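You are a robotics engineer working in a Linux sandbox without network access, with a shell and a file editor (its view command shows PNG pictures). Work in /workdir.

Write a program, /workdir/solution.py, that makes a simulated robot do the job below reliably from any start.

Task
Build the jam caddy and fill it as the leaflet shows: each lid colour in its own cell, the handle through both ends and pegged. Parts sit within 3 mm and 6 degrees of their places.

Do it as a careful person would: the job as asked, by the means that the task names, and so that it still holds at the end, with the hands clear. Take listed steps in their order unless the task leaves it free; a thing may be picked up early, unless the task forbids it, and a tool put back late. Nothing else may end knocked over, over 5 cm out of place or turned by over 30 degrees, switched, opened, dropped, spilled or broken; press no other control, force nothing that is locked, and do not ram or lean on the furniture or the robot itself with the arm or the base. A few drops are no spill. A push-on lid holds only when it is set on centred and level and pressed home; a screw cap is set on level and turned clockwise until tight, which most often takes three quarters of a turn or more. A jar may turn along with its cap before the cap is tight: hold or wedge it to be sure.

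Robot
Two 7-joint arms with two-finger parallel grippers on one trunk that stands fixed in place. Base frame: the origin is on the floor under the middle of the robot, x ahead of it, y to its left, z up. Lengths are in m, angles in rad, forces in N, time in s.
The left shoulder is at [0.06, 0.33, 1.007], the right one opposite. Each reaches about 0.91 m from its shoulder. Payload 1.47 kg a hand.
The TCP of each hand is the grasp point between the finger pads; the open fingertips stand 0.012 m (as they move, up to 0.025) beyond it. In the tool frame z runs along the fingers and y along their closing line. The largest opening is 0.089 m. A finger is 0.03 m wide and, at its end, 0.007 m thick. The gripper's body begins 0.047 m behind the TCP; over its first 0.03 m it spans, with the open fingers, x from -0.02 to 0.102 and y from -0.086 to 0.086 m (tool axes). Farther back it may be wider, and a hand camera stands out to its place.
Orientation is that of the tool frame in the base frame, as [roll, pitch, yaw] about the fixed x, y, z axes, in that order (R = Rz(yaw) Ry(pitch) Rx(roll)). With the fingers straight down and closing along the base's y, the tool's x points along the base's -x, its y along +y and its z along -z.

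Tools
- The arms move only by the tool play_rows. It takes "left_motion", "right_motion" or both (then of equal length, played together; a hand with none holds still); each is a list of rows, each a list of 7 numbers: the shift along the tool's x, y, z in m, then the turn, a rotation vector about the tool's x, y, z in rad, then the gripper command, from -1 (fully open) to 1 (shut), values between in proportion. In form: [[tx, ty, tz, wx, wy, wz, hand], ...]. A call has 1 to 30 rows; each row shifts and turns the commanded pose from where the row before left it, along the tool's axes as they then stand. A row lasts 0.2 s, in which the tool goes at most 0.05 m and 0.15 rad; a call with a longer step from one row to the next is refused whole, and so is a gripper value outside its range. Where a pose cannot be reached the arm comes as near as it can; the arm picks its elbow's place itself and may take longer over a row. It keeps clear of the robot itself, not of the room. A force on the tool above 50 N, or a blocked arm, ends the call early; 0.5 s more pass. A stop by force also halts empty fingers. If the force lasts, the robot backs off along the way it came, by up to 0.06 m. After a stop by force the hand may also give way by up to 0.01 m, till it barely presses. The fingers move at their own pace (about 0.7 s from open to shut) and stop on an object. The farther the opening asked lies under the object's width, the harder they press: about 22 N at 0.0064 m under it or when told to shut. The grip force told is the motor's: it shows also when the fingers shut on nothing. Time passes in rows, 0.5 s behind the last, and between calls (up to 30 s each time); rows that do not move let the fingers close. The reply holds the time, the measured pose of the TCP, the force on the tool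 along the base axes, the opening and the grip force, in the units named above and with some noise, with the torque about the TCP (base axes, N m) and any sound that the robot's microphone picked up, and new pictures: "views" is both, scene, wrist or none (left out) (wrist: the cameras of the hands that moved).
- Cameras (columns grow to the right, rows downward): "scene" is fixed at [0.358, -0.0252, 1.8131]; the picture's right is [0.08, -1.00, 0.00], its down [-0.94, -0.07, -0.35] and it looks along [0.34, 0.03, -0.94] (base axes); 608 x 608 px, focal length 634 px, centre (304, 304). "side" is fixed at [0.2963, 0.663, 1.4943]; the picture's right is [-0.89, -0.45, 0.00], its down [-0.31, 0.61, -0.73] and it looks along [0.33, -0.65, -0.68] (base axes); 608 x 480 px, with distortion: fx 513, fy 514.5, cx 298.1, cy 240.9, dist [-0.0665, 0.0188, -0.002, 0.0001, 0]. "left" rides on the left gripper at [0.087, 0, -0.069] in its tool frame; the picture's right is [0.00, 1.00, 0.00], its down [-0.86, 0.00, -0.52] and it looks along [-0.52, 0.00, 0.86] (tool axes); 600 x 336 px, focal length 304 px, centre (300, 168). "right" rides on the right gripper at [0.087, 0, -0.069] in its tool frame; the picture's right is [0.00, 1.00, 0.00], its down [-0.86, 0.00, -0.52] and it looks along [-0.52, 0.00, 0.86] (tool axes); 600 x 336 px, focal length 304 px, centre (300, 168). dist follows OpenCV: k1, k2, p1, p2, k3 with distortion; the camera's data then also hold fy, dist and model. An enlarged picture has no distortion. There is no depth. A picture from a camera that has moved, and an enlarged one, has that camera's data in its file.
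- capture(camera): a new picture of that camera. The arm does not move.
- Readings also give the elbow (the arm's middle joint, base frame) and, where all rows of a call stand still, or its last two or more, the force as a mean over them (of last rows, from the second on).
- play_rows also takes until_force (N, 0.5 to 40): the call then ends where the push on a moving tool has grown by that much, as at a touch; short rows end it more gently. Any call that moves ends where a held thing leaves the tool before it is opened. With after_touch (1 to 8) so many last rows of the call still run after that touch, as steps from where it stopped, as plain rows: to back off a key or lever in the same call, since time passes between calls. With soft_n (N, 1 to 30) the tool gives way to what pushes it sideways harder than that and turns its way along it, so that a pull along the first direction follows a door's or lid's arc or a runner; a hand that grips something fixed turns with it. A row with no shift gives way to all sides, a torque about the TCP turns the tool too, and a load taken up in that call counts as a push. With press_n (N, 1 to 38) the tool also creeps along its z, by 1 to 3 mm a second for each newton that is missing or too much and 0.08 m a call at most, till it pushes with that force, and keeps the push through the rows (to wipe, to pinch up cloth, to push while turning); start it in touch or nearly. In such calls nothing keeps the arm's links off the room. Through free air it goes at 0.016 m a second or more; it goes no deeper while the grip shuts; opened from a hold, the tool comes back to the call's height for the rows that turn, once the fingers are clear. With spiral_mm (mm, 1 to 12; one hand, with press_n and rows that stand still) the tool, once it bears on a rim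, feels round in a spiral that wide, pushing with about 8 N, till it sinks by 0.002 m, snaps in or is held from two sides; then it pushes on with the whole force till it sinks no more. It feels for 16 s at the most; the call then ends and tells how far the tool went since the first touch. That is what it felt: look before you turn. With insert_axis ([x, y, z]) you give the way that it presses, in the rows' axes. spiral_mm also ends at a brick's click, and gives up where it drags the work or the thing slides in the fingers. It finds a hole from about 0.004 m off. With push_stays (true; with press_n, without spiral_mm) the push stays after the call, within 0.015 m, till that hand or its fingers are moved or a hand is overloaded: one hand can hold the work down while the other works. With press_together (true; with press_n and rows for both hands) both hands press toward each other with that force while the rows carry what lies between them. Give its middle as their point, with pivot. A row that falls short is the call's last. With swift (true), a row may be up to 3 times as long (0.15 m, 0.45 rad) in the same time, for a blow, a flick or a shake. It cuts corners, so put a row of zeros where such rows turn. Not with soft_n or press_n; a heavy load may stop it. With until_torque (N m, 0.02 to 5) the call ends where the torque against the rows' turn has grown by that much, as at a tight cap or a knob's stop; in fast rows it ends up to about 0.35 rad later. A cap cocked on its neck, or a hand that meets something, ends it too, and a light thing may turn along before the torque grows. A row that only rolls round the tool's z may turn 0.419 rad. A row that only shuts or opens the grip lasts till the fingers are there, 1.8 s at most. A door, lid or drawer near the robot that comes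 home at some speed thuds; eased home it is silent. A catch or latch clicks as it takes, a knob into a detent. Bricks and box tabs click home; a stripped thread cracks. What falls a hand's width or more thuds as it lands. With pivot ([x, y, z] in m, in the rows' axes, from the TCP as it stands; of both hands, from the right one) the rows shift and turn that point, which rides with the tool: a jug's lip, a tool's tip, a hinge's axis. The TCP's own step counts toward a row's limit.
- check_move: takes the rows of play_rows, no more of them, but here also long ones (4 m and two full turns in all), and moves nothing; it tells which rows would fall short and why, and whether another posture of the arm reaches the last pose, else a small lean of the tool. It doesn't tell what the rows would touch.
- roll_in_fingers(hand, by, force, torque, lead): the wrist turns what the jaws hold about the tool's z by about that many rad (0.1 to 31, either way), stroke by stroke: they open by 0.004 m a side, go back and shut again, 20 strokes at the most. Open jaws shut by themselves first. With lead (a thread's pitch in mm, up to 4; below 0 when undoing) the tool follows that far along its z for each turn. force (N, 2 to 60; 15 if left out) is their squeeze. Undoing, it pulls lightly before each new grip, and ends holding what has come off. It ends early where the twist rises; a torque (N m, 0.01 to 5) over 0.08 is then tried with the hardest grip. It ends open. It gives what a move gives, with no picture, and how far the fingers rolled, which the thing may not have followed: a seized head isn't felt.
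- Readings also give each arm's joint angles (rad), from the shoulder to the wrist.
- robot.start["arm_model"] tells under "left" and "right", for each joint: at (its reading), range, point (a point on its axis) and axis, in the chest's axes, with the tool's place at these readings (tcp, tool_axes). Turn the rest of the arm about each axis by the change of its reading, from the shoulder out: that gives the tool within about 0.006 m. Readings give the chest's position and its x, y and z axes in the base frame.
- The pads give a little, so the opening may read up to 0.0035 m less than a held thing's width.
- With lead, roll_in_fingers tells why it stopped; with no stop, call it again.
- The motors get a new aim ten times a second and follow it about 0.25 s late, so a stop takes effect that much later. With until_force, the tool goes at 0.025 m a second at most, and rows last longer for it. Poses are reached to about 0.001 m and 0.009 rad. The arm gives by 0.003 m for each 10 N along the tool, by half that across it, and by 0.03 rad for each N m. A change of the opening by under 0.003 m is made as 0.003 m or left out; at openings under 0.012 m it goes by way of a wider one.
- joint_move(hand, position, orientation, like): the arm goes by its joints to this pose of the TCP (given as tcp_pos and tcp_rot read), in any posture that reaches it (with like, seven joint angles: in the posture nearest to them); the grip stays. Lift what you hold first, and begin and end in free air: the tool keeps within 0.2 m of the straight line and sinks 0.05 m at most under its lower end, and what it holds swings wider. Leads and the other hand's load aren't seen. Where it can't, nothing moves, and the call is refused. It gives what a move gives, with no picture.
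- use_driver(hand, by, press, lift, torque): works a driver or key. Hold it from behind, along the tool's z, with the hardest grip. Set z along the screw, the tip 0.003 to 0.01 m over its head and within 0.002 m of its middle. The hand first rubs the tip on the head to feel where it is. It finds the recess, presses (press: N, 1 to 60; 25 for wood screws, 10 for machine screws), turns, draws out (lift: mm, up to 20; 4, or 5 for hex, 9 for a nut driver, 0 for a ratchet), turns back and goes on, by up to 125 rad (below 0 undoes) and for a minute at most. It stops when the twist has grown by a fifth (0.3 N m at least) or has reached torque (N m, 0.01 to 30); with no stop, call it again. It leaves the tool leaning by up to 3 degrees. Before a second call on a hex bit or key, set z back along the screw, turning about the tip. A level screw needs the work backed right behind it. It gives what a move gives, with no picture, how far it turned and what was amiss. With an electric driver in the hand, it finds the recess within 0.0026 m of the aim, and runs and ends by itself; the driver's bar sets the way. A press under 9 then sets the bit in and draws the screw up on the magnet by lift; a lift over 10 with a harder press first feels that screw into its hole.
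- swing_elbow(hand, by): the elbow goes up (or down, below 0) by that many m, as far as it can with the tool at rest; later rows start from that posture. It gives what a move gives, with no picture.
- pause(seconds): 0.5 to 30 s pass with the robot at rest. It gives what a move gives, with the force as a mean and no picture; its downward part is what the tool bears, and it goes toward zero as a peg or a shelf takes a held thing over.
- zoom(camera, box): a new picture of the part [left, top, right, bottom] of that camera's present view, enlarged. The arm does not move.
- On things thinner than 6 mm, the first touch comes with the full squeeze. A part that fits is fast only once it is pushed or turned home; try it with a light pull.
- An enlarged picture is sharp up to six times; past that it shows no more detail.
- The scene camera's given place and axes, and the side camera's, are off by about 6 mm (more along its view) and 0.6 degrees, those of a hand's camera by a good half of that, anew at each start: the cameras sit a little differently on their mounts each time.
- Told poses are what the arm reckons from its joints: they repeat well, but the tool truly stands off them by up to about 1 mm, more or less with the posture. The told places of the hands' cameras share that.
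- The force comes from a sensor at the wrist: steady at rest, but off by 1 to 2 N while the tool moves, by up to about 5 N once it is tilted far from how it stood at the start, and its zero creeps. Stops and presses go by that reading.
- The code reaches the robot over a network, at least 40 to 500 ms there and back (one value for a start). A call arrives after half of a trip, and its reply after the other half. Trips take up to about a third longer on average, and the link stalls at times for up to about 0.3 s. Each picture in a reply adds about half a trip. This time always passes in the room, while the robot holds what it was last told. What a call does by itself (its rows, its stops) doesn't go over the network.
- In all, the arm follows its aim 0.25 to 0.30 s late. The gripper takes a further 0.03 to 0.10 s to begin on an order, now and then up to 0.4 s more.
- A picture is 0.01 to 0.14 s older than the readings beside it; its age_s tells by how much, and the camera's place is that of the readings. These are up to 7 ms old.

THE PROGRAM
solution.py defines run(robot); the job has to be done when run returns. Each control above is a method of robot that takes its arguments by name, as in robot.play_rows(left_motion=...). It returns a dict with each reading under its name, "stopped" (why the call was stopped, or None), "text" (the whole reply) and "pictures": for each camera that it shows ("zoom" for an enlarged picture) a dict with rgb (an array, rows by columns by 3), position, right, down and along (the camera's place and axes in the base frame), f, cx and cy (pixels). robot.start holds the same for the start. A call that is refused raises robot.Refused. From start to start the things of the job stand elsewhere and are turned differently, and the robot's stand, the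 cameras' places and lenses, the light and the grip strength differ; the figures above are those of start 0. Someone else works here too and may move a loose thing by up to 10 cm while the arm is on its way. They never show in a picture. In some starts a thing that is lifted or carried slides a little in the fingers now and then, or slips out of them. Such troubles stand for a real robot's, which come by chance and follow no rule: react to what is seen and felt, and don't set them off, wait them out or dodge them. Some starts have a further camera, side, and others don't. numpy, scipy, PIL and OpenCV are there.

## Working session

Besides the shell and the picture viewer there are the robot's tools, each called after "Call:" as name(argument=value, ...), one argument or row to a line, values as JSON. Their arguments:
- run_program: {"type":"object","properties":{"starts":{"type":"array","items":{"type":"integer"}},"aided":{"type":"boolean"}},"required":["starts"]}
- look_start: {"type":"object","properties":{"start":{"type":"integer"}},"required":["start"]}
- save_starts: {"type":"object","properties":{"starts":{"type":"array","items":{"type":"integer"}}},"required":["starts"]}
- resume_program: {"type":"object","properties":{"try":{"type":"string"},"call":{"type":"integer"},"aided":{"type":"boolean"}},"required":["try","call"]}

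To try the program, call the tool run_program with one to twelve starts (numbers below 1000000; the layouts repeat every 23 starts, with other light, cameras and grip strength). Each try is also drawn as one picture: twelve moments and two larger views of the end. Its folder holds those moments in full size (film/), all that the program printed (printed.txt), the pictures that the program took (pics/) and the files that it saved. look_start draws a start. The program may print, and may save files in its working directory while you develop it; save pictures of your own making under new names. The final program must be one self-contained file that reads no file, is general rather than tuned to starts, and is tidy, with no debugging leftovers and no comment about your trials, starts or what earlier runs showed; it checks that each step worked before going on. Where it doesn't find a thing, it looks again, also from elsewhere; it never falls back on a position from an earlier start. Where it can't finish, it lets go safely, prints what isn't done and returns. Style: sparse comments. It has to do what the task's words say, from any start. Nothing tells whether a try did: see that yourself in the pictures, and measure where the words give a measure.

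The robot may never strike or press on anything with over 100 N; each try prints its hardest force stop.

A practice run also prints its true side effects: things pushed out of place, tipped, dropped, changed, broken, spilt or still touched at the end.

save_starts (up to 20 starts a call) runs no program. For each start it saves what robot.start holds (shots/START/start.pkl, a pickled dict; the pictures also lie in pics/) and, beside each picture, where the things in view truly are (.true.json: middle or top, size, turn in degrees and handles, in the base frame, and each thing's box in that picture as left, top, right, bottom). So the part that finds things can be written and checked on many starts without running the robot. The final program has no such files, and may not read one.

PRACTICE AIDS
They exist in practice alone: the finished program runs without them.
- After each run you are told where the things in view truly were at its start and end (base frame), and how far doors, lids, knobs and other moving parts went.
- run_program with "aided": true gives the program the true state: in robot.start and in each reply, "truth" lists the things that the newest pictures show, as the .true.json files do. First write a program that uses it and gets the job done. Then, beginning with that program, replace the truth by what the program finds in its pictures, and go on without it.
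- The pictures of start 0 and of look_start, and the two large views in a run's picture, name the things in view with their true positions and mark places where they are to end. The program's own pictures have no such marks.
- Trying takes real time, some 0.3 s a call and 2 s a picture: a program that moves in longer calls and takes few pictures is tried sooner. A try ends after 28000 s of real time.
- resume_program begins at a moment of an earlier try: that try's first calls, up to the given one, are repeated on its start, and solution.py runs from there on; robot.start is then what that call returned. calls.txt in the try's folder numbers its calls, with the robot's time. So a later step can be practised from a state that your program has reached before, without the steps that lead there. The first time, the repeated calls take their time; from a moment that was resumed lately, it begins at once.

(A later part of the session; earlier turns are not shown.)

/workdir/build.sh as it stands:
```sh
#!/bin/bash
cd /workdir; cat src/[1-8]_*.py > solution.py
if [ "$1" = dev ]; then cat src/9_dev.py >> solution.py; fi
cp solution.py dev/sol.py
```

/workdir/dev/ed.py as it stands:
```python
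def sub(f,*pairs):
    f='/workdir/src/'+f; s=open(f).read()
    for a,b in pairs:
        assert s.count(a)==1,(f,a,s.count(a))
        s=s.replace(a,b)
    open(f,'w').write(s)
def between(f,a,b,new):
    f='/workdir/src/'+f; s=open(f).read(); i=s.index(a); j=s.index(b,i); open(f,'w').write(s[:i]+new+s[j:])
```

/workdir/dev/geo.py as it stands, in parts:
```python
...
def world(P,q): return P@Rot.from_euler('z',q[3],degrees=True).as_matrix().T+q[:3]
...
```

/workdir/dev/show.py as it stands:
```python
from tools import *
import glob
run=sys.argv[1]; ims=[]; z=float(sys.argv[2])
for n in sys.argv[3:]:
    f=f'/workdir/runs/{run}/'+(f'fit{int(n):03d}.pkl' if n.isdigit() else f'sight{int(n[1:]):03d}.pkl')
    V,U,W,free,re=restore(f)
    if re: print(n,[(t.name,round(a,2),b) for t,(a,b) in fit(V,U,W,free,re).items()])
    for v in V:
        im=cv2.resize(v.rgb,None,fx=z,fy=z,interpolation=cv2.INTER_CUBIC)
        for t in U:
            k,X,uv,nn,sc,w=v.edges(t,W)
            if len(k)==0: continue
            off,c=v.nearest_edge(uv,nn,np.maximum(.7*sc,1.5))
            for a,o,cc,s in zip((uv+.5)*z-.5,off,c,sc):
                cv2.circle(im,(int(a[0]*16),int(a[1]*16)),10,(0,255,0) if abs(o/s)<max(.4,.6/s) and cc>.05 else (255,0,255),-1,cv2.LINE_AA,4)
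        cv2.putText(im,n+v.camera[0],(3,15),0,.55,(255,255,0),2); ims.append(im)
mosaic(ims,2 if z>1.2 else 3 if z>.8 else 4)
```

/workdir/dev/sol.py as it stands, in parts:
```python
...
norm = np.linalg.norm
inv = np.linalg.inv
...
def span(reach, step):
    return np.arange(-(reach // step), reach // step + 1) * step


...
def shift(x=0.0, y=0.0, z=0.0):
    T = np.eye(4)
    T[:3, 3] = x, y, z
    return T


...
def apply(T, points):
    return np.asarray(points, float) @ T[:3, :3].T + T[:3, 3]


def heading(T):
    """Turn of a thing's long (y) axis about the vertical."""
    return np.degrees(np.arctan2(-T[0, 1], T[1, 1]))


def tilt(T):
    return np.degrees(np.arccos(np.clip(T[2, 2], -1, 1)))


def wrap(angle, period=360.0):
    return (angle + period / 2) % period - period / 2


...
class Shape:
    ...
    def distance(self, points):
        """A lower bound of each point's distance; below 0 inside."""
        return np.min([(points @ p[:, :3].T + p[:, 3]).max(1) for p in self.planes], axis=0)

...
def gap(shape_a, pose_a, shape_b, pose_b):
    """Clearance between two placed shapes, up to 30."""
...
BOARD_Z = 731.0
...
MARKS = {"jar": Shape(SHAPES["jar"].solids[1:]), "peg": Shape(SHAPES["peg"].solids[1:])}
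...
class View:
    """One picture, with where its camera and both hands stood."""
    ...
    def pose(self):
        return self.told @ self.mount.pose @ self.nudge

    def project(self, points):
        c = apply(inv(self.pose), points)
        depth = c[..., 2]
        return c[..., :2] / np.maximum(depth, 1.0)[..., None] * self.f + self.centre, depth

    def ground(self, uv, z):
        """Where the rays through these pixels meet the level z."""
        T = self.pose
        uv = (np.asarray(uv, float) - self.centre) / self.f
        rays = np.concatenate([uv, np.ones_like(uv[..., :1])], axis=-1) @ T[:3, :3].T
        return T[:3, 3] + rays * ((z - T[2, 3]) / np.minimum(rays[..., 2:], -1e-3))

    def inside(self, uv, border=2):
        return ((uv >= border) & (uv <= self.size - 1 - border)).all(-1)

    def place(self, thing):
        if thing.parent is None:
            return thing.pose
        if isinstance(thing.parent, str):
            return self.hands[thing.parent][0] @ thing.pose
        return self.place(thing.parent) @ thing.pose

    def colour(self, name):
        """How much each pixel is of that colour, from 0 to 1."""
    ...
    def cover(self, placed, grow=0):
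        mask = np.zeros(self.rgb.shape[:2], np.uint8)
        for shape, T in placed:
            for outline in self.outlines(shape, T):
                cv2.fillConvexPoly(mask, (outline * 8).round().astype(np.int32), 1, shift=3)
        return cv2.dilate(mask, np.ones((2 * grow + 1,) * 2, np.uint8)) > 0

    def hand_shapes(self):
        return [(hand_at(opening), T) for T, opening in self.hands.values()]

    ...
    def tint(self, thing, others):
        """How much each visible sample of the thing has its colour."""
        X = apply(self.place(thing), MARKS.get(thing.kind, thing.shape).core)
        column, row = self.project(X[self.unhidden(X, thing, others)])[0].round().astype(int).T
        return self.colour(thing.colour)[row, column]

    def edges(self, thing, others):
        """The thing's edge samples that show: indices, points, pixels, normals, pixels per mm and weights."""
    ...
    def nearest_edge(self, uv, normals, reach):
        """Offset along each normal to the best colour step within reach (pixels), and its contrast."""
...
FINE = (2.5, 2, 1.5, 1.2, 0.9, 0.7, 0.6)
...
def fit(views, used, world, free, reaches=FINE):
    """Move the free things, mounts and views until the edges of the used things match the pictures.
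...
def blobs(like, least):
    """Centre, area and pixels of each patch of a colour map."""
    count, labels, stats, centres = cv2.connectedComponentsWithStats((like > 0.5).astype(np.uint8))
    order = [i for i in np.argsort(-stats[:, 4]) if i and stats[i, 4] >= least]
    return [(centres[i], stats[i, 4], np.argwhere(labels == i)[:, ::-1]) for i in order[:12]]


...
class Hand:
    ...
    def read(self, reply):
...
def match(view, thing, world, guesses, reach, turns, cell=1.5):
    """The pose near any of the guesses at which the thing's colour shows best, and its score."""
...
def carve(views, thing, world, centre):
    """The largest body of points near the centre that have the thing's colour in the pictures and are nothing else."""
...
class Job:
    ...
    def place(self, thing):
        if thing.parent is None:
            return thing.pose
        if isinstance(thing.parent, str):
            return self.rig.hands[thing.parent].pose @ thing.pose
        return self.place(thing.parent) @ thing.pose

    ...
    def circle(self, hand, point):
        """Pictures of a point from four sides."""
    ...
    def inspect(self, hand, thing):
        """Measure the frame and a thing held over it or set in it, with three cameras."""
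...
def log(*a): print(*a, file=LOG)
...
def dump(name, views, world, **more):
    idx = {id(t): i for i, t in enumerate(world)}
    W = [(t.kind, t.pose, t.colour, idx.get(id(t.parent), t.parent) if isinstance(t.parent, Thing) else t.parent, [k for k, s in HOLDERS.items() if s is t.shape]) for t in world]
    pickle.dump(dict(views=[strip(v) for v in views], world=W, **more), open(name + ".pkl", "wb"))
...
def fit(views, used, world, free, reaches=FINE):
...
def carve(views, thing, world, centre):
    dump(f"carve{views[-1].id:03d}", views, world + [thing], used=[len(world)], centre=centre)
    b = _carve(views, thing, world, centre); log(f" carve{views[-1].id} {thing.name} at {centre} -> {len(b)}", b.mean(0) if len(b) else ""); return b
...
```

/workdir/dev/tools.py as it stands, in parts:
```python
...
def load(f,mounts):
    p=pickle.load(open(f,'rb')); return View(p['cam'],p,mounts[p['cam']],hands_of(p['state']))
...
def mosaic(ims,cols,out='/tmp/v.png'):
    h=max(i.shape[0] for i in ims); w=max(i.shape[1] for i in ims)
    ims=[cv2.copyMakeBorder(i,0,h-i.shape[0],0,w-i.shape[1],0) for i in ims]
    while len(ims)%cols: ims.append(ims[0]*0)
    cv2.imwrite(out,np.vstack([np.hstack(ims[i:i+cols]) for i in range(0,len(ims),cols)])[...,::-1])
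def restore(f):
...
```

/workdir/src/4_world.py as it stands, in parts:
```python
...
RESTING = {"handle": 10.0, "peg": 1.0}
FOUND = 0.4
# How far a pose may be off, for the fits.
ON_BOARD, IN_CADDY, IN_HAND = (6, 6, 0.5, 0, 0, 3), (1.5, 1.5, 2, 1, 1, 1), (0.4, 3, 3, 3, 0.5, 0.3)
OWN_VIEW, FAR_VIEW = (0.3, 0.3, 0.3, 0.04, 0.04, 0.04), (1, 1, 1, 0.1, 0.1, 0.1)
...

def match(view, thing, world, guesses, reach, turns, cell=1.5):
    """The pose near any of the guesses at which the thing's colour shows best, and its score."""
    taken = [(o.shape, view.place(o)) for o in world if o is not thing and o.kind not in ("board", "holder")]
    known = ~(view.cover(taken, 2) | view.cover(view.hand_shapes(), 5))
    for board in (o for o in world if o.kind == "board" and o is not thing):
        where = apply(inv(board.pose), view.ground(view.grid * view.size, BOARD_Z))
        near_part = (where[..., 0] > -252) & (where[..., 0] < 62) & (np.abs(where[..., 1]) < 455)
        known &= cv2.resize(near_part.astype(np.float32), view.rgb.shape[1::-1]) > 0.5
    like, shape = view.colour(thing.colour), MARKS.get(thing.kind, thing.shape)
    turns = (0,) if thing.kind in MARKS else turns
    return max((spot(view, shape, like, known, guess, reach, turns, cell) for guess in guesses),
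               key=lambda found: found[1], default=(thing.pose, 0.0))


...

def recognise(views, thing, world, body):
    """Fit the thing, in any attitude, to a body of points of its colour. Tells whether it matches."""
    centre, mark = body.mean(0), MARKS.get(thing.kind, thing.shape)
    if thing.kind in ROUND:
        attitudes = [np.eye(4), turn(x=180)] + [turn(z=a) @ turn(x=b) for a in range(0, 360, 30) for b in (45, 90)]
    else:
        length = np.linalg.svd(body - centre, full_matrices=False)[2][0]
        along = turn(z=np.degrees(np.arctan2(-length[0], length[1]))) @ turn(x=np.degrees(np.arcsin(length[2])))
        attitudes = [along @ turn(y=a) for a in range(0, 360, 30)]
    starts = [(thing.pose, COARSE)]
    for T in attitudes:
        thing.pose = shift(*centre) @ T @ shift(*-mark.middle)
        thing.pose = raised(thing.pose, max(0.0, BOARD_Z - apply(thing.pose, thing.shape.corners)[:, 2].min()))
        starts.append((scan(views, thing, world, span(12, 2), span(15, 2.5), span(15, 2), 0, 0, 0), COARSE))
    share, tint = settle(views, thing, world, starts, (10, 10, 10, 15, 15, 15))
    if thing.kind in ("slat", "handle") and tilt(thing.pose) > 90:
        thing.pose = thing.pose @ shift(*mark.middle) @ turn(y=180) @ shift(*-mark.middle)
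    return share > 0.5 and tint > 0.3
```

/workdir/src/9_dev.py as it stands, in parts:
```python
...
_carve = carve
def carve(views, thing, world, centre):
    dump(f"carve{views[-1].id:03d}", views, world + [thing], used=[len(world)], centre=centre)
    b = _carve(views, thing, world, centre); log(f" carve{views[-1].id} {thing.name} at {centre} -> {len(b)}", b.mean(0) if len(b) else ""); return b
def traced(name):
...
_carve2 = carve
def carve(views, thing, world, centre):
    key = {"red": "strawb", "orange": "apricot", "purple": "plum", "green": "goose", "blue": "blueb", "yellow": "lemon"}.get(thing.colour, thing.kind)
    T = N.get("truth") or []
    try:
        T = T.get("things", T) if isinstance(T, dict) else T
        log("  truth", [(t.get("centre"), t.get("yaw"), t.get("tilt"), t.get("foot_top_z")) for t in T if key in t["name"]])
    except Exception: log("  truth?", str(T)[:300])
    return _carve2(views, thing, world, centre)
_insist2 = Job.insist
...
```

```bash
cd /workdir && ./build.sh dev && python3 dev/show.py 017_start9 0.9 1 && grep -A32 -m1 "does not match" runs/017_start9/log.txt | grep -v play_ | cut -c1-200; cat runs/017_start9/printed.txt | tail -30 | cut -c1-250
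```

```text
 fit1 frame 0.13/3468 d[-2.19 -1.1  -0.02 -0.    0.    0.56] mount [-0.1   2.74  2.56  0.08 -0.01 -0.55] nudge
1 [('frame', np.float64(0.13), 3468)]
TROUBLE the frame does not match its pictures
clear_hands  [call 26, 86s]
  #32 joint l (400.5,150.1,849.7 h89.99 t179.8) w88.4 F[ 0.1 -0.4 -0.3] sp327 j7 -1.1 ey319   
survey  [call 33, 103s]
draw_frame_near  [call 37, 116s]
 sight16 frame r30 False 0.26 0.67 (636.4,-192.4,731.0 h3.00 t0.0) moved 0.0
 sight16 frame r130 True 0.85 0.40 (637.3,-134.2,729.6 h1.79 t0.0) moved 59.8
 sight17 frame r30 True 0.83 0.67 (637.9,-134.5,729.2 h1.70 t0.0) moved 1.0
 sight18 frame r0 True 0.88 0.60 (637.8,-134.7,729.1 h1.74 t0.0) moved 0.4
 sight19 frame r30 True 0.86 0.67 (621.0,-65.4,729.1 h0.83 t0.0) moved 5.0
calibrate left [call 51, 165s]
 fit3 frame 0.86/3455 d[-4.28  2.94  0.2   0.   -0.   -1.08] mount [-1.73  5.18  1.5  -0.13 -0.23  0.27] nudge
 fit4 frame 0.87/3459 d[-0.1  -0.04  0.02  0.   -0.    0.37] mount [-2.44  5.2   1.45 -0.13 -0.06 -0.07] nudge 0.37 0.20 0.15 0.11
Trying again: the frame does not match its pictures.
Trying again: the purple jar has slipped from the fingers.
Trying again: the orange jar has slipped from the fingers.
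Trying again: there is no way to take the orange jar.
Trying again: there is no way to take the orange jar.
Trying again: there is no way to take the orange jar.
Trying again: there is no way to take the orange jar.
Trying again: the red jar has slipped from the fingers.
Trying again: the red jar is not to be seen.
Trying again: the fingers do not get hold of the red jar.
Trying again: the fingers do not get hold of the red jar.
Trying again: the fingers do not get hold of the red jar.
Trying again: the yellow jar is not to be seen.
The caddy is built and filled.
```

```bash
cd /workdir && for s in 1 2 4 8 10; do echo "== $s"; grep -E "DROP|TROUBLE|found|GAVEUP|  truth" runs/017_start$s/log.txt | grep -v slipped | sed -E 's/ +/ /g' | cut -c1-130 | uniq | head -22; done
```

```text
== 1
DROP slat (576.0,312.3,807.2 h3.78 t0.2)
 truth [([0.576, 0.31, 0.748], -87.0, 0, [0.731, 0.765]), ([0.631, 0.314, 0.748], -87.0, 0, [0.731, 0.765])]
 found slat (576.7,311.7,735.6 h2.96 t0.5)
DROP slat (607.6,213.8,884.2 h2.14 t0.1)
 truth [([0.682, 0.012, 0.756], -90.0, 0, [0.739, 0.773]), ([0.617, 0.251, 0.748], -88.0, 0, [0.731, 0.765])]
 found slat (617.3,251.7,734.2 h-177.94 t1.2)
DROP long divider (634.4,62.5,884.5 h19.33 t0.4)
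 truth [([0.715, 0.122, 0.737], -71.0, 90, [0.731, 0.743])]
TROUBLE the long divider is not to be found
 truth [([0.715, 0.122, 0.737], -71.0, 90, [0.731, 0.743])]
 found long divider (556.0,7.6,717.4 h0.42 t14.2)
TROUBLE the long divider is not to be seen
 truth [([0.715, 0.122, 0.737], -71.0, 90, [0.731, 0.743])]
 found long divider (554.0,3.4,705.8 h0.92 t10.0)
TROUBLE the long divider is not to be seen
 truth [([0.715, 0.122, 0.737], -71.0, 90, [0.731, 0.743])]
TROUBLE the long divider is not to be found
 truth [([0.715, 0.122, 0.737], -71.0, 90, [0.731, 0.743])]
TROUBLE the long divider is not to be found
 raise Trouble(f"the {thing.name} is not to be found")
<run_path>.Trouble: the long divider is not to be found
GAVEUP long divider the long divider is not to be found
== 2
DROP slat (647.1,57.7,884.1 h0.30 t0.2)
 truth [([0.65, 0.078, 0.742], -173.0, 90, [0.739, 0.746]), ([0.614, 0.359, 0.748], -89.0, 0, [0.731, 0.765])]
 found slat (648.6,95.8,741.6 h-83.10 t79.8)
TROUBLE the slat is not to be seen
 truth [([0.654, 0.082, 0.742], 173.0, 90, [0.739, 0.746]), ([0.614, 0.359, 0.748], -89.0, 0, [0.731, 0.765])]
 found slat (656.8,99.6,741.1 h83.09 t79.4)
DROP slat (615.0,359.7,884.0 h1.13 t0.4)
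 truth [([0.647, 0.059, 0.756], -89.0, 0, [0.739, 0.773]), ([0.615, 0.359, 0.748], -89.0, 0, [0.731, 0.765])]
 found slat (614.7,359.2,730.8 h1.33 t0.9)
DROP long divider (671.8,360.6,857.2 h1.00 t0.4)
 truth [([0.7, 0.363, 0.743], -90.0, 115, [0.731, 0.756])]
 found long divider (685.2,363.0,750.5 h0.39 t116.2)
TROUBLE there is no way to take the long divider
GAVEUP long divider there is no way to take the long divider
== 4
DROP slat (629.6,112.2,883.6 h-0.71 t0.2)
 truth [([0.648, 0.132, 0.745], -45.0, 139, [0.73, 0.761]), ([0.644, 0.293, 0.748], -92.0, 0, [0.731, 0.765])]
 found slat (640.7,124.3,733.0 h45.33 t41.1)
TROUBLE there is no way to take the slat
GAVEUP slat there is no way to take the slat
DROP slat (538.3,-16.9,882.4 h-0.81 t0.4)
 truth [([0.648, 0.132, 0.745], -45.0, 139, [0.73, 0.761]), ([0.534, -0.032, 0.766], -79.0, 45, [0.721, 0.811])]
 found slat (524.9,-39.0,755.3 h10.48 t44.8)
DROP long divider (663.5,172.5,883.7 h7.60 t0.0)
 truth [([0.683, 0.205, 0.748], -78.0, 0, [0.731, 0.765])]
TROUBLE the long divider is not to be found
 truth [([0.683, 0.205, 0.748], -78.0, 0, [0.731, 0.765])]
TROUBLE a call was refused (it found no way there; nothing moved)
 truth [([0.683, 0.205, 0.748], -78.0, 0, [0.731, 0.765])]
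 found long divider (721.8,547.6,783.3 h93.39 t121.9)
TROUBLE the long divider is not to be seen
 truth [([0.683, 0.205, 0.748], -78.0, 0, [0.731, 0.765])]
TROUBLE the long divider is not to be found
 truth [([0.683, 0.205, 0.748], -78.0, 0, [0.731, 0.765])]
TROUBLE the long divider is not to be found
 truth [([0.683, 0.205, 0.748], -78.0, 0, [0.731, 0.765])]
TROUBLE the long divider is not to be found
== 8
DROP slat (611.8,181.3,883.5 h-3.14 t0.1)
 truth [([0.6, 0.233, 0.748], -93.0, 0, [0.731, 0.765]), ([0.656, 0.228, 0.748], -93.0, 0, [0.731, 0.765])]
 found slat (600.7,232.9,732.7 h176.52 t0.3)
DROP slat (576.1,2.6,884.5 h-1.21 t0.3)
 truth [([0.669, -0.071, 0.756], -90.0, 0, [0.739, 0.773]), ([0.554, 0.08, 0.761], -105.0, 95, [0.731, 0.792])]
 found slat (537.8,83.8,760.4 h164.70 t85.7)
DROP long divider (607.8,-69.9,882.9 h22.13 t0.1)
 truth [([0.606, -0.07, 0.756], -61.0, 0, [0.739, 0.773])]
 found long divider (551.8,-70.5,749.3 h0.35 t11.9)
TROUBLE the fingers do not get hold of the long divider
TROUBLE there is no way to take the long divider
GAVEUP long divider there is no way to take the long divider
== 10
DROP purple jar (580.3,-101.7,829.5 h15.56 t0.1)
 truth [([0.581, -0.1, 0.768], -83.0, 0, [0.739, 0.797])]
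 found purple jar (581.2,-100.0,740.0 h-1.18 t0.5)
DROP orange jar (598.2,-426.2,884.6 h121.17 t0.4)
 truth [([0.601, -0.427, 0.76], -97.0, 0, [0.731, 0.789])]
 found orange jar (599.9,-426.9,731.9 h-9.89 t1.2)
DROP red jar (636.7,-191.0,883.8 h167.25 t0.3)
 truth [([0.702, -0.261, 0.754], -123.0, 90, [0.727, 0.781])]
 found red jar (677.2,-246.0,753.8 h-28.10 t89.5)
DROP yellow jar (592.6,-257.2,806.2 h152.80 t0.3)
 truth [([0.266, -0.244, 0.027], -52.0, 90, [-0.005, 0.06])]
TROUBLE the yellow jar is not to be found
 truth [([0.266, -0.244, 0.027], -52.0, 90, [-0.005, 0.06])]
TROUBLE the yellow jar is not to be found
 truth [([0.266, -0.244, 0.027], -52.0, 90, [-0.005, 0.06])]
TROUBLE the yellow jar is not to be found
 truth [([0.266, -0.244, 0.027], -52.0, 90, [-0.005, 0.06])]
TROUBLE the yellow jar is not to be found
 truth [([0.266, -0.244, 0.027], -52.0, 90, [-0.005, 0.06])]
TROUBLE the yellow jar is not to be found
 raise Trouble(f"the {thing.name} is not to be found")
<run_path>.Trouble: the yellow jar is not to be found
```

```bash
cd /workdir && ls runs/017_start1/pics | head -30; ls runs/017_start1/pics | wc -l; cat runs/017_start1/pics/$(ls runs/017_start1/pics | grep zoom.json | head -1); for r in runs/017_*; do echo $r $(ls $r | grep carve | wc -l) $(ls $r/pics | wc -l); done; du -sh runs; df -h . | tail -1
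```

```text
000_left.json
000_left.png
000_right.json
000_right.png
000_scene.json
000_scene.png
000_side.json
000_side.png
004_scene.json
004_scene.png
005_zoom.json
005_zoom.png
006_zoom.json
006_zoom.png
007_zoom.json
007_zoom.png
010_left.json
010_left.png
013_left.json
013_left.png
022_left.json
022_left.png
025_left.json
025_left.png
027_left.json
027_left.png
030_left.json
030_left.png
032_left.json
032_left.png
500
{"position": [0.2849, 0.2476, 2.1264], "right": [-0.539, -0.8423, 0.0], "down": [-0.8018, 0.5131, -0.3064], "along": [0.2581, -0.1651, -0.9519], "f": 1383.5, "cx": 514.1, "cy": 199.8, "age_s": 0.077}runs/017_start1 38 500
runs/017_start10 58 830
runs/017_start11 27 514
runs/017_start12 16 566
runs/017_start13 14 440
runs/017_start14 15 652
runs/017_start15 0 14
runs/017_start16 4 308
runs/017_start2 4 170
runs/017_start4 51 634
runs/017_start8 4 230
runs/017_start9 9 452
3.3G	runs
/dev/vda        252G  4.9G   77G   6% /
```

```bash
cd /workdir && cat > dev/cases.py <<'E'
from tools import *
import glob,re,json,os
def pic(f,mount):
    p=json.load(open(f[:-4]+'.json')); p['rgb']=cv2.imread(f)[...,::-1].copy(); return View('scene',p,mount,{})
def reference(run,v):
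    """composite of halves and frame zoom, warped to v"""
    Z=sorted(glob.glob(f'/workdir/runs/{run}/pics/*_zoom.png')); S=sorted(glob.glob(f'/workdir/runs/{run}/pics/*_scene.png'))
    first=[z for z in Z if json.load(open(z[:-4]+'.json'))['position']==json.load(open(Z[0][:-4]+'.json'))['position']]
    k=7 if run.endswith('start9') else 4
    out=np.zeros_like(v.rgb)
    for f in [S[1]]+first[k-4:k-2]+[first[k-1]]:
        r=pic(f,v.mount); s=v.f/r.f; M=np.array([[s,0,v.centre[0]-s*r.centre[0]],[0,s,v.centre[1]-s*r.centre[1]]])
        im=cv2.warpAffine(r.rgb,M,v.rgb.shape[1::-1],flags=cv2.INTER_CUBIC); m=cv2.erode(cv2.warpAffine(np.ones(r.rgb.shape[:2],np.uint8),M,v.rgb.shape[1::-1],flags=cv2.INTER_NEAREST),np.ones((7,7),np.uint8))>0
        out[m]=im[m]
    return out
def cases(pat='017'):
    for d in sorted(glob.glob(f'/workdir/runs/{pat}_start*')):
        run=d.split('/')[-1]; L=open(d+'/log.txt').read().split('\n'); seen={}
        for i,l in enumerate(L):
            m=re.match(r' carve(\d+) (.*) at \[(.*?)\]',l)
            if m and L[i-1].startswith('  truth ['):
                T=eval(L[i-1][8:]); c=np.array(m[3].split(),float)
                for t in T:
                    p=np.array(t[0])*1000
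                    if p[2]>700 and norm(p[:2]-c[:2])<125:
                        key=(m[2],tuple(p.round(-1)))
                        if key not in seen or norm(p[:2]-c[:2])<seen[key][0]-30: seen[key]=(norm(p[:2]-c[:2]),run,int(m[1]),m[2],p,t[1:])
        for v in seen.values():
            V,U,W,_,_=restore(f'/workdir/runs/{v[1]}/carve{v[2]:03d}.pkl')
            if not any(o.name==v[3] and o is not U[0] and norm(apply(V[0].place(o),o.shape.middle)-v[4])<12 for o in W): yield v[1:]
if __name__=='__main__':
    C=list(cases(*sys.argv[1:])); pickle.dump(C,open('/workdir/dev/cases.pkl','wb'))
    for i,c in enumerate(C): print(i,*c)
E
cd dev && python3 cases.py
```

```text
0 017_start1 24 slat [576. 310. 748.] (-87.0, 0, [0.731, 0.765])
1 017_start1 43 slat [617. 251. 748.] (-88.0, 0, [0.731, 0.765])
2 017_start1 77 long divider [715. 122. 737.] (-71.0, 90, [0.731, 0.743])
3 017_start10 85 purple jar [ 581. -100.  768.] (-83.0, 0, [0.739, 0.797])
4 017_start10 93 orange jar [ 601. -427.  760.] (-97.0, 0, [0.731, 0.789])
5 017_start10 112 red jar [ 702. -261.  754.] (-123.0, 90, [0.727, 0.781])
6 017_start12 26 purple jar [ 672. -231.  760.] (-83.0, 0, [0.731, 0.789])
7 017_start12 100 handle [ 797. -306.  739.] (-82.0, 180, [0.731, 0.747])
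8 017_start12 134 peg [590. 135. 759.] (-48.0, 75, [0.744, 0.773])
9 017_start12 216 peg [609.   2. 746.] (-151.0, 90, [0.739, 0.753])
10 017_start13 96 handle [ 771. -335.  739.] (-57.0, 90, [0.731, 0.747])
11 017_start13 127 peg [616. 128. 738.] (-31.0, 90, [0.73, 0.746])
12 017_start13 199 peg [590. -51. 746.] (-91.0, 90, [0.739, 0.753])
13 017_start14 151 handle [ 804. -360.  739.] (-40.0, 0, [0.731, 0.747])
14 017_start14 188 peg [637.  34. 866.] (-90.0, 1, [0.846, 0.887])
15 017_start14 234 peg [792. 140. 738.] (75.0, 90, [0.728, 0.748])
16 017_start14 245 peg [656.  90. 755.] (-82.0, 8, [0.734, 0.776])
17 017_start16 25 handle [ 758. -234.  749.] (-97.0, 0, [0.741, 0.757])
18 017_start16 56 peg [579. 146. 738.] (-5.0, 90, [0.728, 0.748])
19 017_start16 146 peg [684. 163. 738.] (157.0, 90, [0.729, 0.748])
20 017_start2 24 slat [650.  78. 742.] (-173.0, 90, [0.739, 0.746])
21 017_start2 55 slat [615. 359. 748.] (-89.0, 0, [0.731, 0.765])
22 017_start2 74 long divider [700. 363. 743.] (-90.0, 115, [0.731, 0.756])
23 017_start4 25 slat [648. 132. 745.] (-45.0, 139, [0.73, 0.761])
24 017_start4 40 slat [534. -32. 766.] (-79.0, 45, [0.721, 0.811])
25 017_start4 65 long divider [683. 205. 748.] (-78.0, 0, [0.731, 0.765])
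26 017_start8 24 slat [600. 233. 748.] (-93.0, 0, [0.731, 0.765])
27 017_start8 43 slat [554.  80. 761.] (-105.0, 95, [0.731, 0.792])
28 017_start8 65 long divider [606. -70. 756.] (-61.0, 0, [0.739, 0.773])
29 017_start9 33 yellow jar [ 589. -273.  760.] (-83.0, 0, [0.731, 0.789])
30 017_start9 99 purple jar [ 672. -277.  760.] (-87.0, 0, [0.731, 0.789])
31 017_start9 148 red jar [ 570. -225.  754.] (-71.0, 90, [0.722, 0.787])
32 017_start9 158 red jar [ 555. -185.  754.] (-71.0, 90, [0.723, 0.785])
33 017_start9 211 yellow jar [ 594. -264.  760.] (-80.0, 0, [0.731, 0.789])
```

```bash
cd /workdir/dev && cat > t40.py <<'E'
from cases import *
C=pickle.load(open('cases.pkl','rb')); ims=[]
for i in map(int,sys.argv[1:]):
    run,n,name,p,_=C[i]; V,U,W,_,_=restore(f'/workdir/runs/{run}/carve{n:03d}.pkl'); v=V[-1]; ref=reference(run,v)
    a,b=(np.log(cv2.GaussianBlur(x.astype(np.float32),(0,0),2)+12) for x in (v.rgb,ref)); d=a-b; d-=np.median(d.reshape(-1,3),0)
    nov=np.maximum(np.ptp(d,axis=2)/.3,np.maximum(d.mean(2)/.4,-d.mean(2)/1.2)).clip(0,1)
    known=v.cover([(o.shape,v.place(o)) for o in W if o.parent is not None]+v.hand_shapes(),3)
    col=v.colour(U[0].colour)
    row=[v.rgb,ref,(np.dstack([nov,col*~known,col*nov*~known])*255).astype(np.uint8)]
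    ims+=[cv2.resize(x,None,fx=.42,fy=.42,interpolation=cv2.INTER_AREA) for x in row]
mosaic(ims,6)
E
python3 t40.py 2 28 25 7 10 8 9 12
```

```text
(no output)
```

View /tmp/v.png

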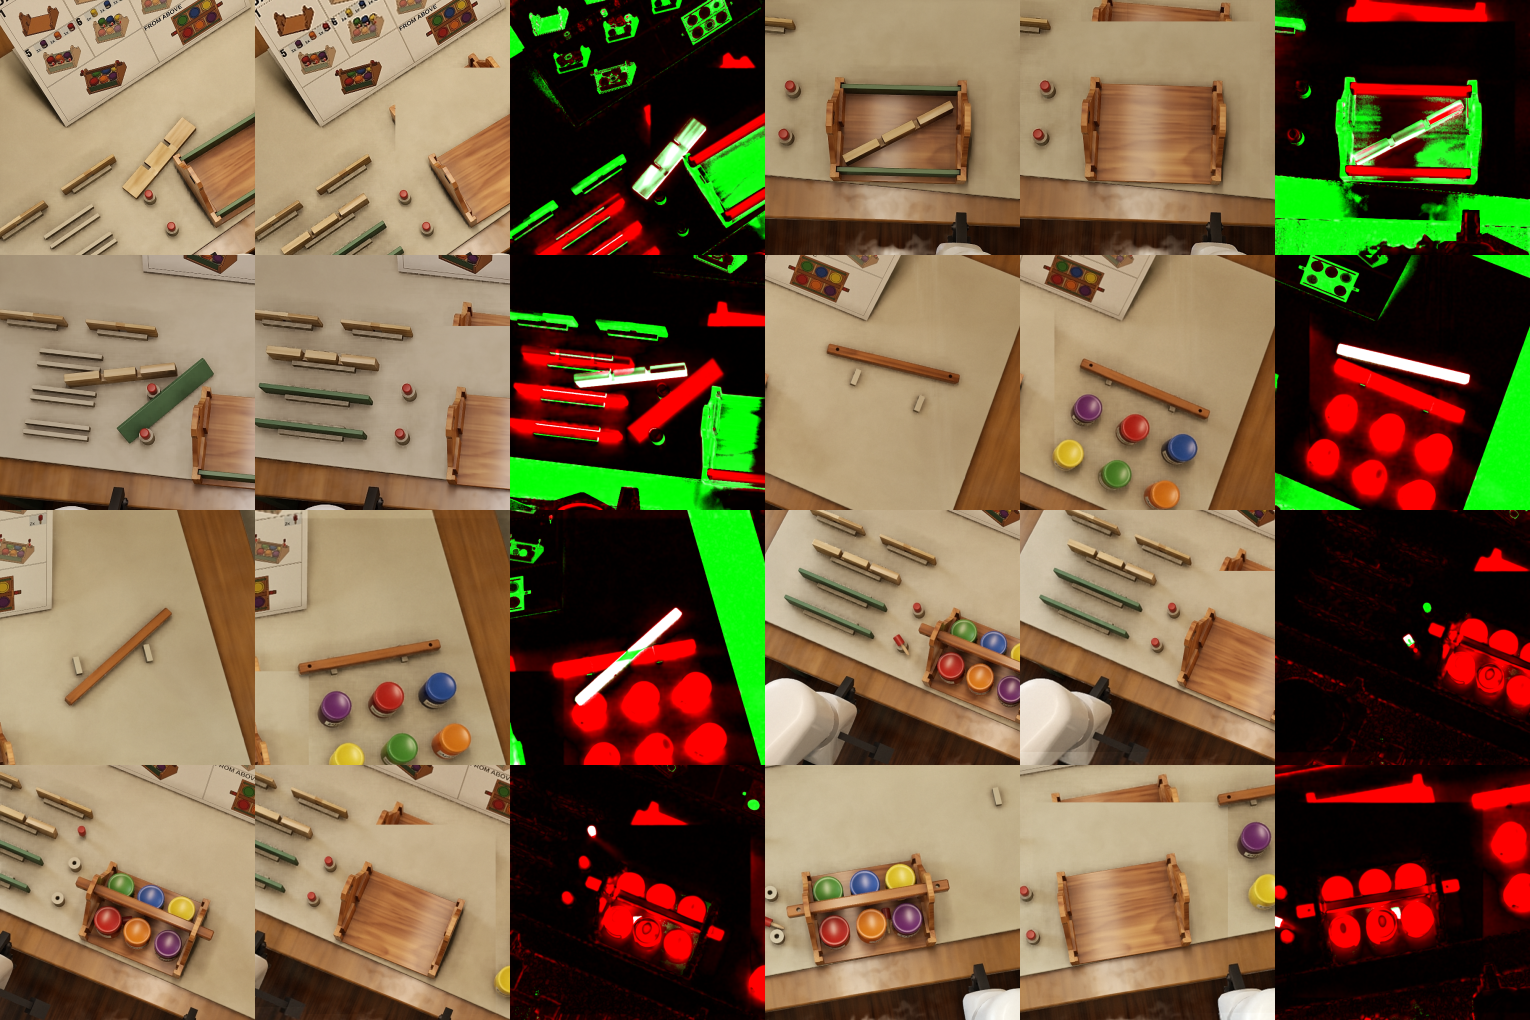

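```bash
cd /workdir
cat > /tmp/e.py <<'E'
import sys; sys.path.insert(0,'/workdir/dev')
from ed import *
between('4_world.py','def match(','    like, shape = view.colour','''def bare(view, thing, world):
    """The pixels that show the near part of the board, with nothing known on it but the thing."""
    taken = [(o.shape, view.place(o)) for o in world if o is not thing and o.kind not in ("board", "holder")]
    known = ~(view.cover(taken, 2) | view.cover(view.hand_shapes(), 5))
    for board in (o for o in world if o.kind == "board" and o is not thing):
        where = apply(inv(board.pose), view.ground(view.grid * view.size, BOARD_Z))
        near_part = (where[..., 0] > -252) & (where[..., 0] < 62) & (np.abs(where[..., 1]) < 455)
        known &= cv2.resize(near_part.astype(np.float32), view.rgb.shape[1::-1]) > 0.5
    return known


def match(view, thing, world, guesses, reach, turns, cell=1.5):
    """The pose near any of the guesses at which the thing's colour shows best, and its score."""
    known = bare(view, thing, world)
''')
s=open('/workdir/src/4_world.py').read()
s=s[:s.index('def carve(')]+'''def changed(view, before):
    """How much each pixel differs from an earlier picture of the same view, by more than a shadow would."""
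    now, then = (np.log(cv2.GaussianBlur(v.rgb.astype(np.float32), (0, 0), 1.5) + 12) for v in (view, before))
    d = now - then - np.median(now - then, axis=(0, 1))
    return np.max([np.ptp(d, axis=2) / 0.22, d.mean(2) / 0.3, d.mean(2) / -1.2], axis=0).clip(0, 1)


def strays(view, thing, world, before=None):
    """Patches of the thing's colour that nothing known explains: area, place, picture and pixels of each."""
    odd = bare(view, thing, world).astype(np.float32)
    if before:
        new = changed(view, before) * ~view.cover(view.hand_shapes(), 8)
        for other in (o for o in world if o.parent):
            new *= 1 - view.cover([(other.shape, view.place(other))], 3) * (view.colour(other.colour) > 0.2)
        odd = np.maximum(odd, new)
    found, least = [], 0.06 * np.sort(np.ptp(MARKS.get(thing.kind, thing.shape).corners, axis=0))[1:].prod()
    for centre, _, pixels in blobs(cv2.GaussianBlur(view.colour(thing.colour) * odd, (0, 0), 1.5), 12):
        point = view.ground(centre, BOARD_Z + 20)
        area = len(pixels) * (view.project(point)[1] / view.f) ** 2
        if area > least and TABLE_EDGE < apply(inv(world[0].pose), point)[0] < 110:
            found.append((area, point, view, pixels))
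    return found


def carve(views, thing, world, centre, pixels):
    """The points behind these pixels of the last picture that have the thing's colour in the others as well."""
    patch = np.zeros(views[-1].rgb.shape[:2], np.uint8)
    patch[pixels[:, 1], pixels[:, 0]] = 1
    grid = np.stack(np.meshgrid(centre[0] + span(170, 3), centre[1] + span(170, 3), BOARD_Z + np.arange(-4, 150, 3)), -1)
    votes = seen = 0
    for view in views[::-1]:
        uv, depth = view.project(grid)
        column, row = np.moveaxis(uv.round().clip(0, view.size - 1).astype(int), -1, 0)
        if view is views[-1]:
            grid = grid[view.inside(uv) & (patch[row, column] > 0)]
        else:
            known = view.inside(uv) & (depth > 30) & ~view.cover(view.hand_shapes(), 4)[row, column]
            votes, seen = votes + known * view.colour(thing.colour)[row, column], seen + known
    like = votes / np.maximum(seen, len(views) - 2)
    for other in world:
        if len(grid) and other.kind not in ("board", "holder"):
            like *= other.shape.distance(apply(inv(views[0].place(other)), grid)) > 1
    return grid[like > max(0.3, 0.7 * like.max(initial=0))]


'''+s[s.index('def recognise('):]
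s=s.replace('FOUND = 0.4\n','FOUND = 0.4\nTABLE_EDGE = -320\n')
open('/workdir/src/4_world.py','w').write(s)
s=open('/workdir/src/9_dev.py').read()
s=s.replace('def carve(views, thing, world, centre):','def carve(views, thing, world, centre, pixels):').replace('centre=centre)','centre=centre, pixels=pixels)').replace('_carve(views, thing, world, centre)','_carve(views, thing, world, centre, pixels)').replace('_carve2(views, thing, world, centre)','_carve2(views, thing, world, centre, pixels)')
open('/workdir/src/9_dev.py','w').write(s)
E
python3 /tmp/e.py && ./build.sh && cd dev && cat > t41.py <<'E'
from cases import *
import time,copy
C=pickle.load(open('cases.pkl','rb'))
def load_case(i):
    run,n,name,p,tr=C[i]; V,U,W,_,_=restore(f'/workdir/runs/{run}/carve{n:03d}.pkl'); v=V[-1]
    ref=copy.copy(v); ref.rgb=reference(run,v); return V,U[0],W[:-1],ref,p,tr
if __name__=='__main__':
  for i in (map(int,sys.argv[1:]) if sys.argv[1:] else range(len(C))):
    V,t,W,ref,p,tr=load_case(i); S=sorted(strays(V[-1],t,W,ref),key=lambda s:-s[0])
    out=f'{i} {t.name[:8]} '+' '.join(f'{a:.0f}@{norm((q-p)[:2]):.0f}' for a,q,_,_ in S[:4])
    if S:
        b=carve(V,t,W,S[0][1],S[0][3]); out+=f' | body {len(b)} {(b.mean(0)-p).round() if len(b) else ""}'
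    print(out)
E
python3 t41.py
```

```text
0 slat 1915@6 | body 1688 [0. 5. 7.]
1 slat 2096@4 | body 1947 [0. 5. 6.]
2 long div 5460@9 1315@111 | body 9511 [-7.  3. 28.]
3 purple j 1607@9 | body 2735 [-1. -0. 16.]
4 orange j 1955@7 | body 2644 [ 3. -0.  4.]
5 red jar 1643@6 | body 2585 [ 4. -2.  8.]
6 purple j 1703@9 | body 3491 [ 1.  0. 14.]
7 handle 4728@4 | body 6440 [-2.  1. 12.]
8 peg 255@14 | body 291 [6. 9. 2.]
9 peg 217@188 122@12 15@50 | body 78 [113. 148.   9.]
10 handle 4105@8 | body 5505 [-1.  1.  8.]
11 peg 246@11 24@204 | body 276 [ 7. 10.  8.]
12 peg 206@13 141@188 32@32 | body 53 [18.  2.  3.]
13 handle 4105@5 420@239 | body 4605 [-3.  2.  6.]
14 peg 160@43 | body 63 [2. 2. 8.]
15 peg 267@14 16@273 | body 256 [-10.   3.   4.]
16 peg 270@132 217@6 | body 37 [121.  54. -15.]
17 handle 4894@1 | body 6176 [-1. -2.  4.]
18 peg 250@12 | body 255 [ -1. -12.   3.]
19 peg 255@13 242@112 | body 221 [ -4. -10.   3.]
20 slat 5470@2 | body 9953 [ 6.  2. 17.]
21 slat 2080@3 | body 1947 [-0. -1.  4.]
22 long div 7157@3 660@282 509@181 404@252 | body 12895 [-1. -3. 18.]
23 slat 5217@1 | body 8212 [ 2. -0.  9.]
24 slat 4945@199 4840@5 | body 1942 [151. 124.  -9.]
25 long div 3454@9 | body 3439 [-5.  8. 14.]
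26 slat 1790@2 | body 1706 [0. 0. 7.]
27 slat 5359@1 | body 10205 [ -3. -14.   6.]
28 long div 2163@10 830@61 | body 7607 [-11.   2.  48.]
29 yellow j 1792@4 | body 3841 [ 2. -1.  9.]
30 purple j 1738@6 | body 3894 [ 0. -1. 13.]
31 red jar 1774@5 512@26 | body 3956 [ 6.  0. 10.]
32 red jar 1855@6 522@25 | body 4037 [ 7.  2. 12.]
33 yellow j 1797@4 | body 3783 [ 1. -1.  8.]
```

```bash
cd /workdir/dev && cat > t42.py <<'E'
from t41 import *
from multiprocessing import Pool
def one(i):
    V,t,W,ref,p,tr=load_case(i); S=min(strays(V[-1],t,W,ref),key=lambda s:norm(s[1]-p)); t0=time.time()
    b=carve(V,t,W,S[1],S[3]); t.pose=t.pose@shift(0,0,300)
    import inspect
    ok=recognise(V,t,W,b,*([S[3]] if 'pixels' in inspect.signature(recognise).parameters else []))
    sh,n=fit(V,[t],W,{},FINE[-1:])[t]; tint=np.concatenate([v.tint(t,W) for v in V]).mean()
    pickle.dump(t.pose,open(f'/tmp/pose{i}.pkl','wb'))
    return f'{i} {t.name[:8]} {ok} sh{sh:.2f} ti{tint:.2f} err{(apply(t.pose,t.shape.middle)-p).round()} h{wrap(heading(t.pose)-tr[0]-90,180):.0f} t{tilt(t.pose):.0f}/{tr[1]} gap{min(gap(t.shape,t.pose,o.shape,V[0].place(o)) for o in W):.0f} {time.time()-t0:.0f}s'
with Pool(2) as P:
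    for r in P.imap(one,list(map(int,sys.argv[1:])) or range(len(C))): print(r,flush=True)
E
OMP_NUM_THREADS=1 OPENBLAS_NUM_THREADS=1 python3 t42.py
```

```text
0 slat True sh0.89 ti0.96 err[1. 2. 5.] h-0 t1/0 gap0 6s
1 slat True sh0.87 ti0.97 err[1. 1. 3.] h0 t1/0 gap0 7s
2 long div False sh0.26 ti0.70 err[-9.  6. 29.] h-8 t75/90 gap-4 8s
3 purple j True sh0.82 ti0.86 err[ 0. -0.  1.] h-12 t1/0 gap-2 11s
4 orange j True sh0.71 ti0.79 err[-0.  0.  1.] h-5 t1/0 gap1 11s
5 red jar True sh0.66 ti0.72 err[-1. -1.  0.] h4 t90/90 gap0 12s
6 purple j True sh0.74 ti0.90 err[-1. -1.  1.] h-14 t1/0 gap1 12s
7 handle True sh0.93 ti0.98 err[ 0. -1.  1.] h1 t86/180 gap-0 8s
8 peg True sh0.84 ti1.00 err[ 0.  0. -0.] h57 t72/75 gap1 9s
9 peg True sh0.55 ti0.90 err[-10.  19.   0.] h7 t90/90 gap-10 7s
10 handle True sh0.73 ti0.96 err[0. 0. 1.] h-1 t89/90 gap-0 9s
11 peg True sh0.63 ti0.95 err[  0.   3. -10.] h-86 t53/90 gap-4 8s
12 peg True sh0.87 ti0.96 err[ 12.   0. -12.] h2 t8/90 gap-4 6s
13 handle True sh0.83 ti0.96 err[ 1. -1.  1.] h-0 t87/0 gap0 8s
14 peg True sh0.97 ti0.99 err[0. 1. 1.] h-5 t1/1 gap-1 9s
15 peg True sh0.79 ti1.00 err[0. 1. 1.] h1 t92/90 gap1 9s
16 peg True sh0.92 ti0.99 err[ 0.  1. -1.] h-9 t7/8 gap-8 8s
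17 handle True sh0.73 ti0.95 err[-0.  2.  4.] h-0 t88/0 gap4 8s
18 peg True sh0.84 ti0.99 err[ -2. -22.  -4.] h26 t86/90 gap-4 6s
19 peg True sh0.94 ti0.99 err[-0.  0. -1.] h-1 t89/90 gap-1 8s
20 slat True sh0.87 ti1.00 err[1. 1. 3.] h-0 t80/90 gap-1 6s
21 slat True sh0.94 ti0.98 err[-0.  0. -0.] h0 t1/0 gap-1 6s
22 long div True sh0.91 ti0.96 err[0. 0. 0.] h0 t116/115 gap-1 7s
23 slat True sh0.84 ti1.00 err[1. 0. 1.] h0 t41/139 gap0 6s
24 slat True sh0.98 ti1.00 err[ 1. -0.  1.] h-1 t45/45 gap0 6s
25 long div False sh0.33 ti0.44 err[-8.  2. 29.] h-9 t136/0 gap-4 7s
26 slat True sh0.90 ti0.91 err[ 1. -0.  2.] h-0 t0/0 gap-0 6s
27 slat True sh0.95 ti1.00 err[ 0. -0.  1.] h-0 t86/95 gap-0 6s
28 long div False sh0.49 ti0.74 err[-7. -4. 28.] h0 t151/0 gap2 8s
29 yellow j True sh0.75 ti0.83 err[ 0. -1. -0.] h-3 t2/0 gap-1 11s
30 purple j True sh0.78 ti0.90 err[-0. -1. -0.] h-11 t2/0 gap-1 11s
31 red jar True sh0.54 ti0.85 err[-1. -2. -2.] h2 t91/90 gap-2 11s
32 red jar True sh0.53 ti0.89 err[ 0. -0. -0.] h-24 t89/90 gap-1 11s
33 yellow j True sh0.66 ti0.82 err[-0.  0.  0.] h-12 t2/0 gap-1 11s
```

```bash
cd /workdir/dev && cat > t43.py <<'E'
from t41 import *
ims=[]
for i in map(int,sys.argv[1:]):
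    V,t,W,ref,p,tr=load_case(i); t.pose=pickle.load(open(f'/tmp/pose{i}.pkl','rb'))
    for v in (V[:-1]+V[:1])[:4]+V[-1:]:
        c,d=v.project(p); r=max(t.shape.radius*1.3,35)*v.f/d; z=150/r
        im=cv2.warpAffine(v.rgb,np.array([[z,0,150-z*c[0]],[0,z,150-z*c[1]]]),(300,300),flags=cv2.INTER_CUBIC)
        k,X,uv,nn,sc,w=v.edges(t,W)
        if len(k):
          off,cc=v.nearest_edge(uv,nn,np.maximum(.7*sc,1.5))
          for a,o,q,s in zip((uv-c)*z+150,off,cc,sc): cv2.circle(im,(int(a[0]*16),int(a[1]*16)),12,(0,255,0) if abs(o/s)<max(.6,.8/s) and q>.05 else (255,0,255),-1,cv2.LINE_AA,4)
        ims.append(im)
mosaic(ims,5)
E
python3 t43.py 31 18 11 8
```

```text
(no output)
```

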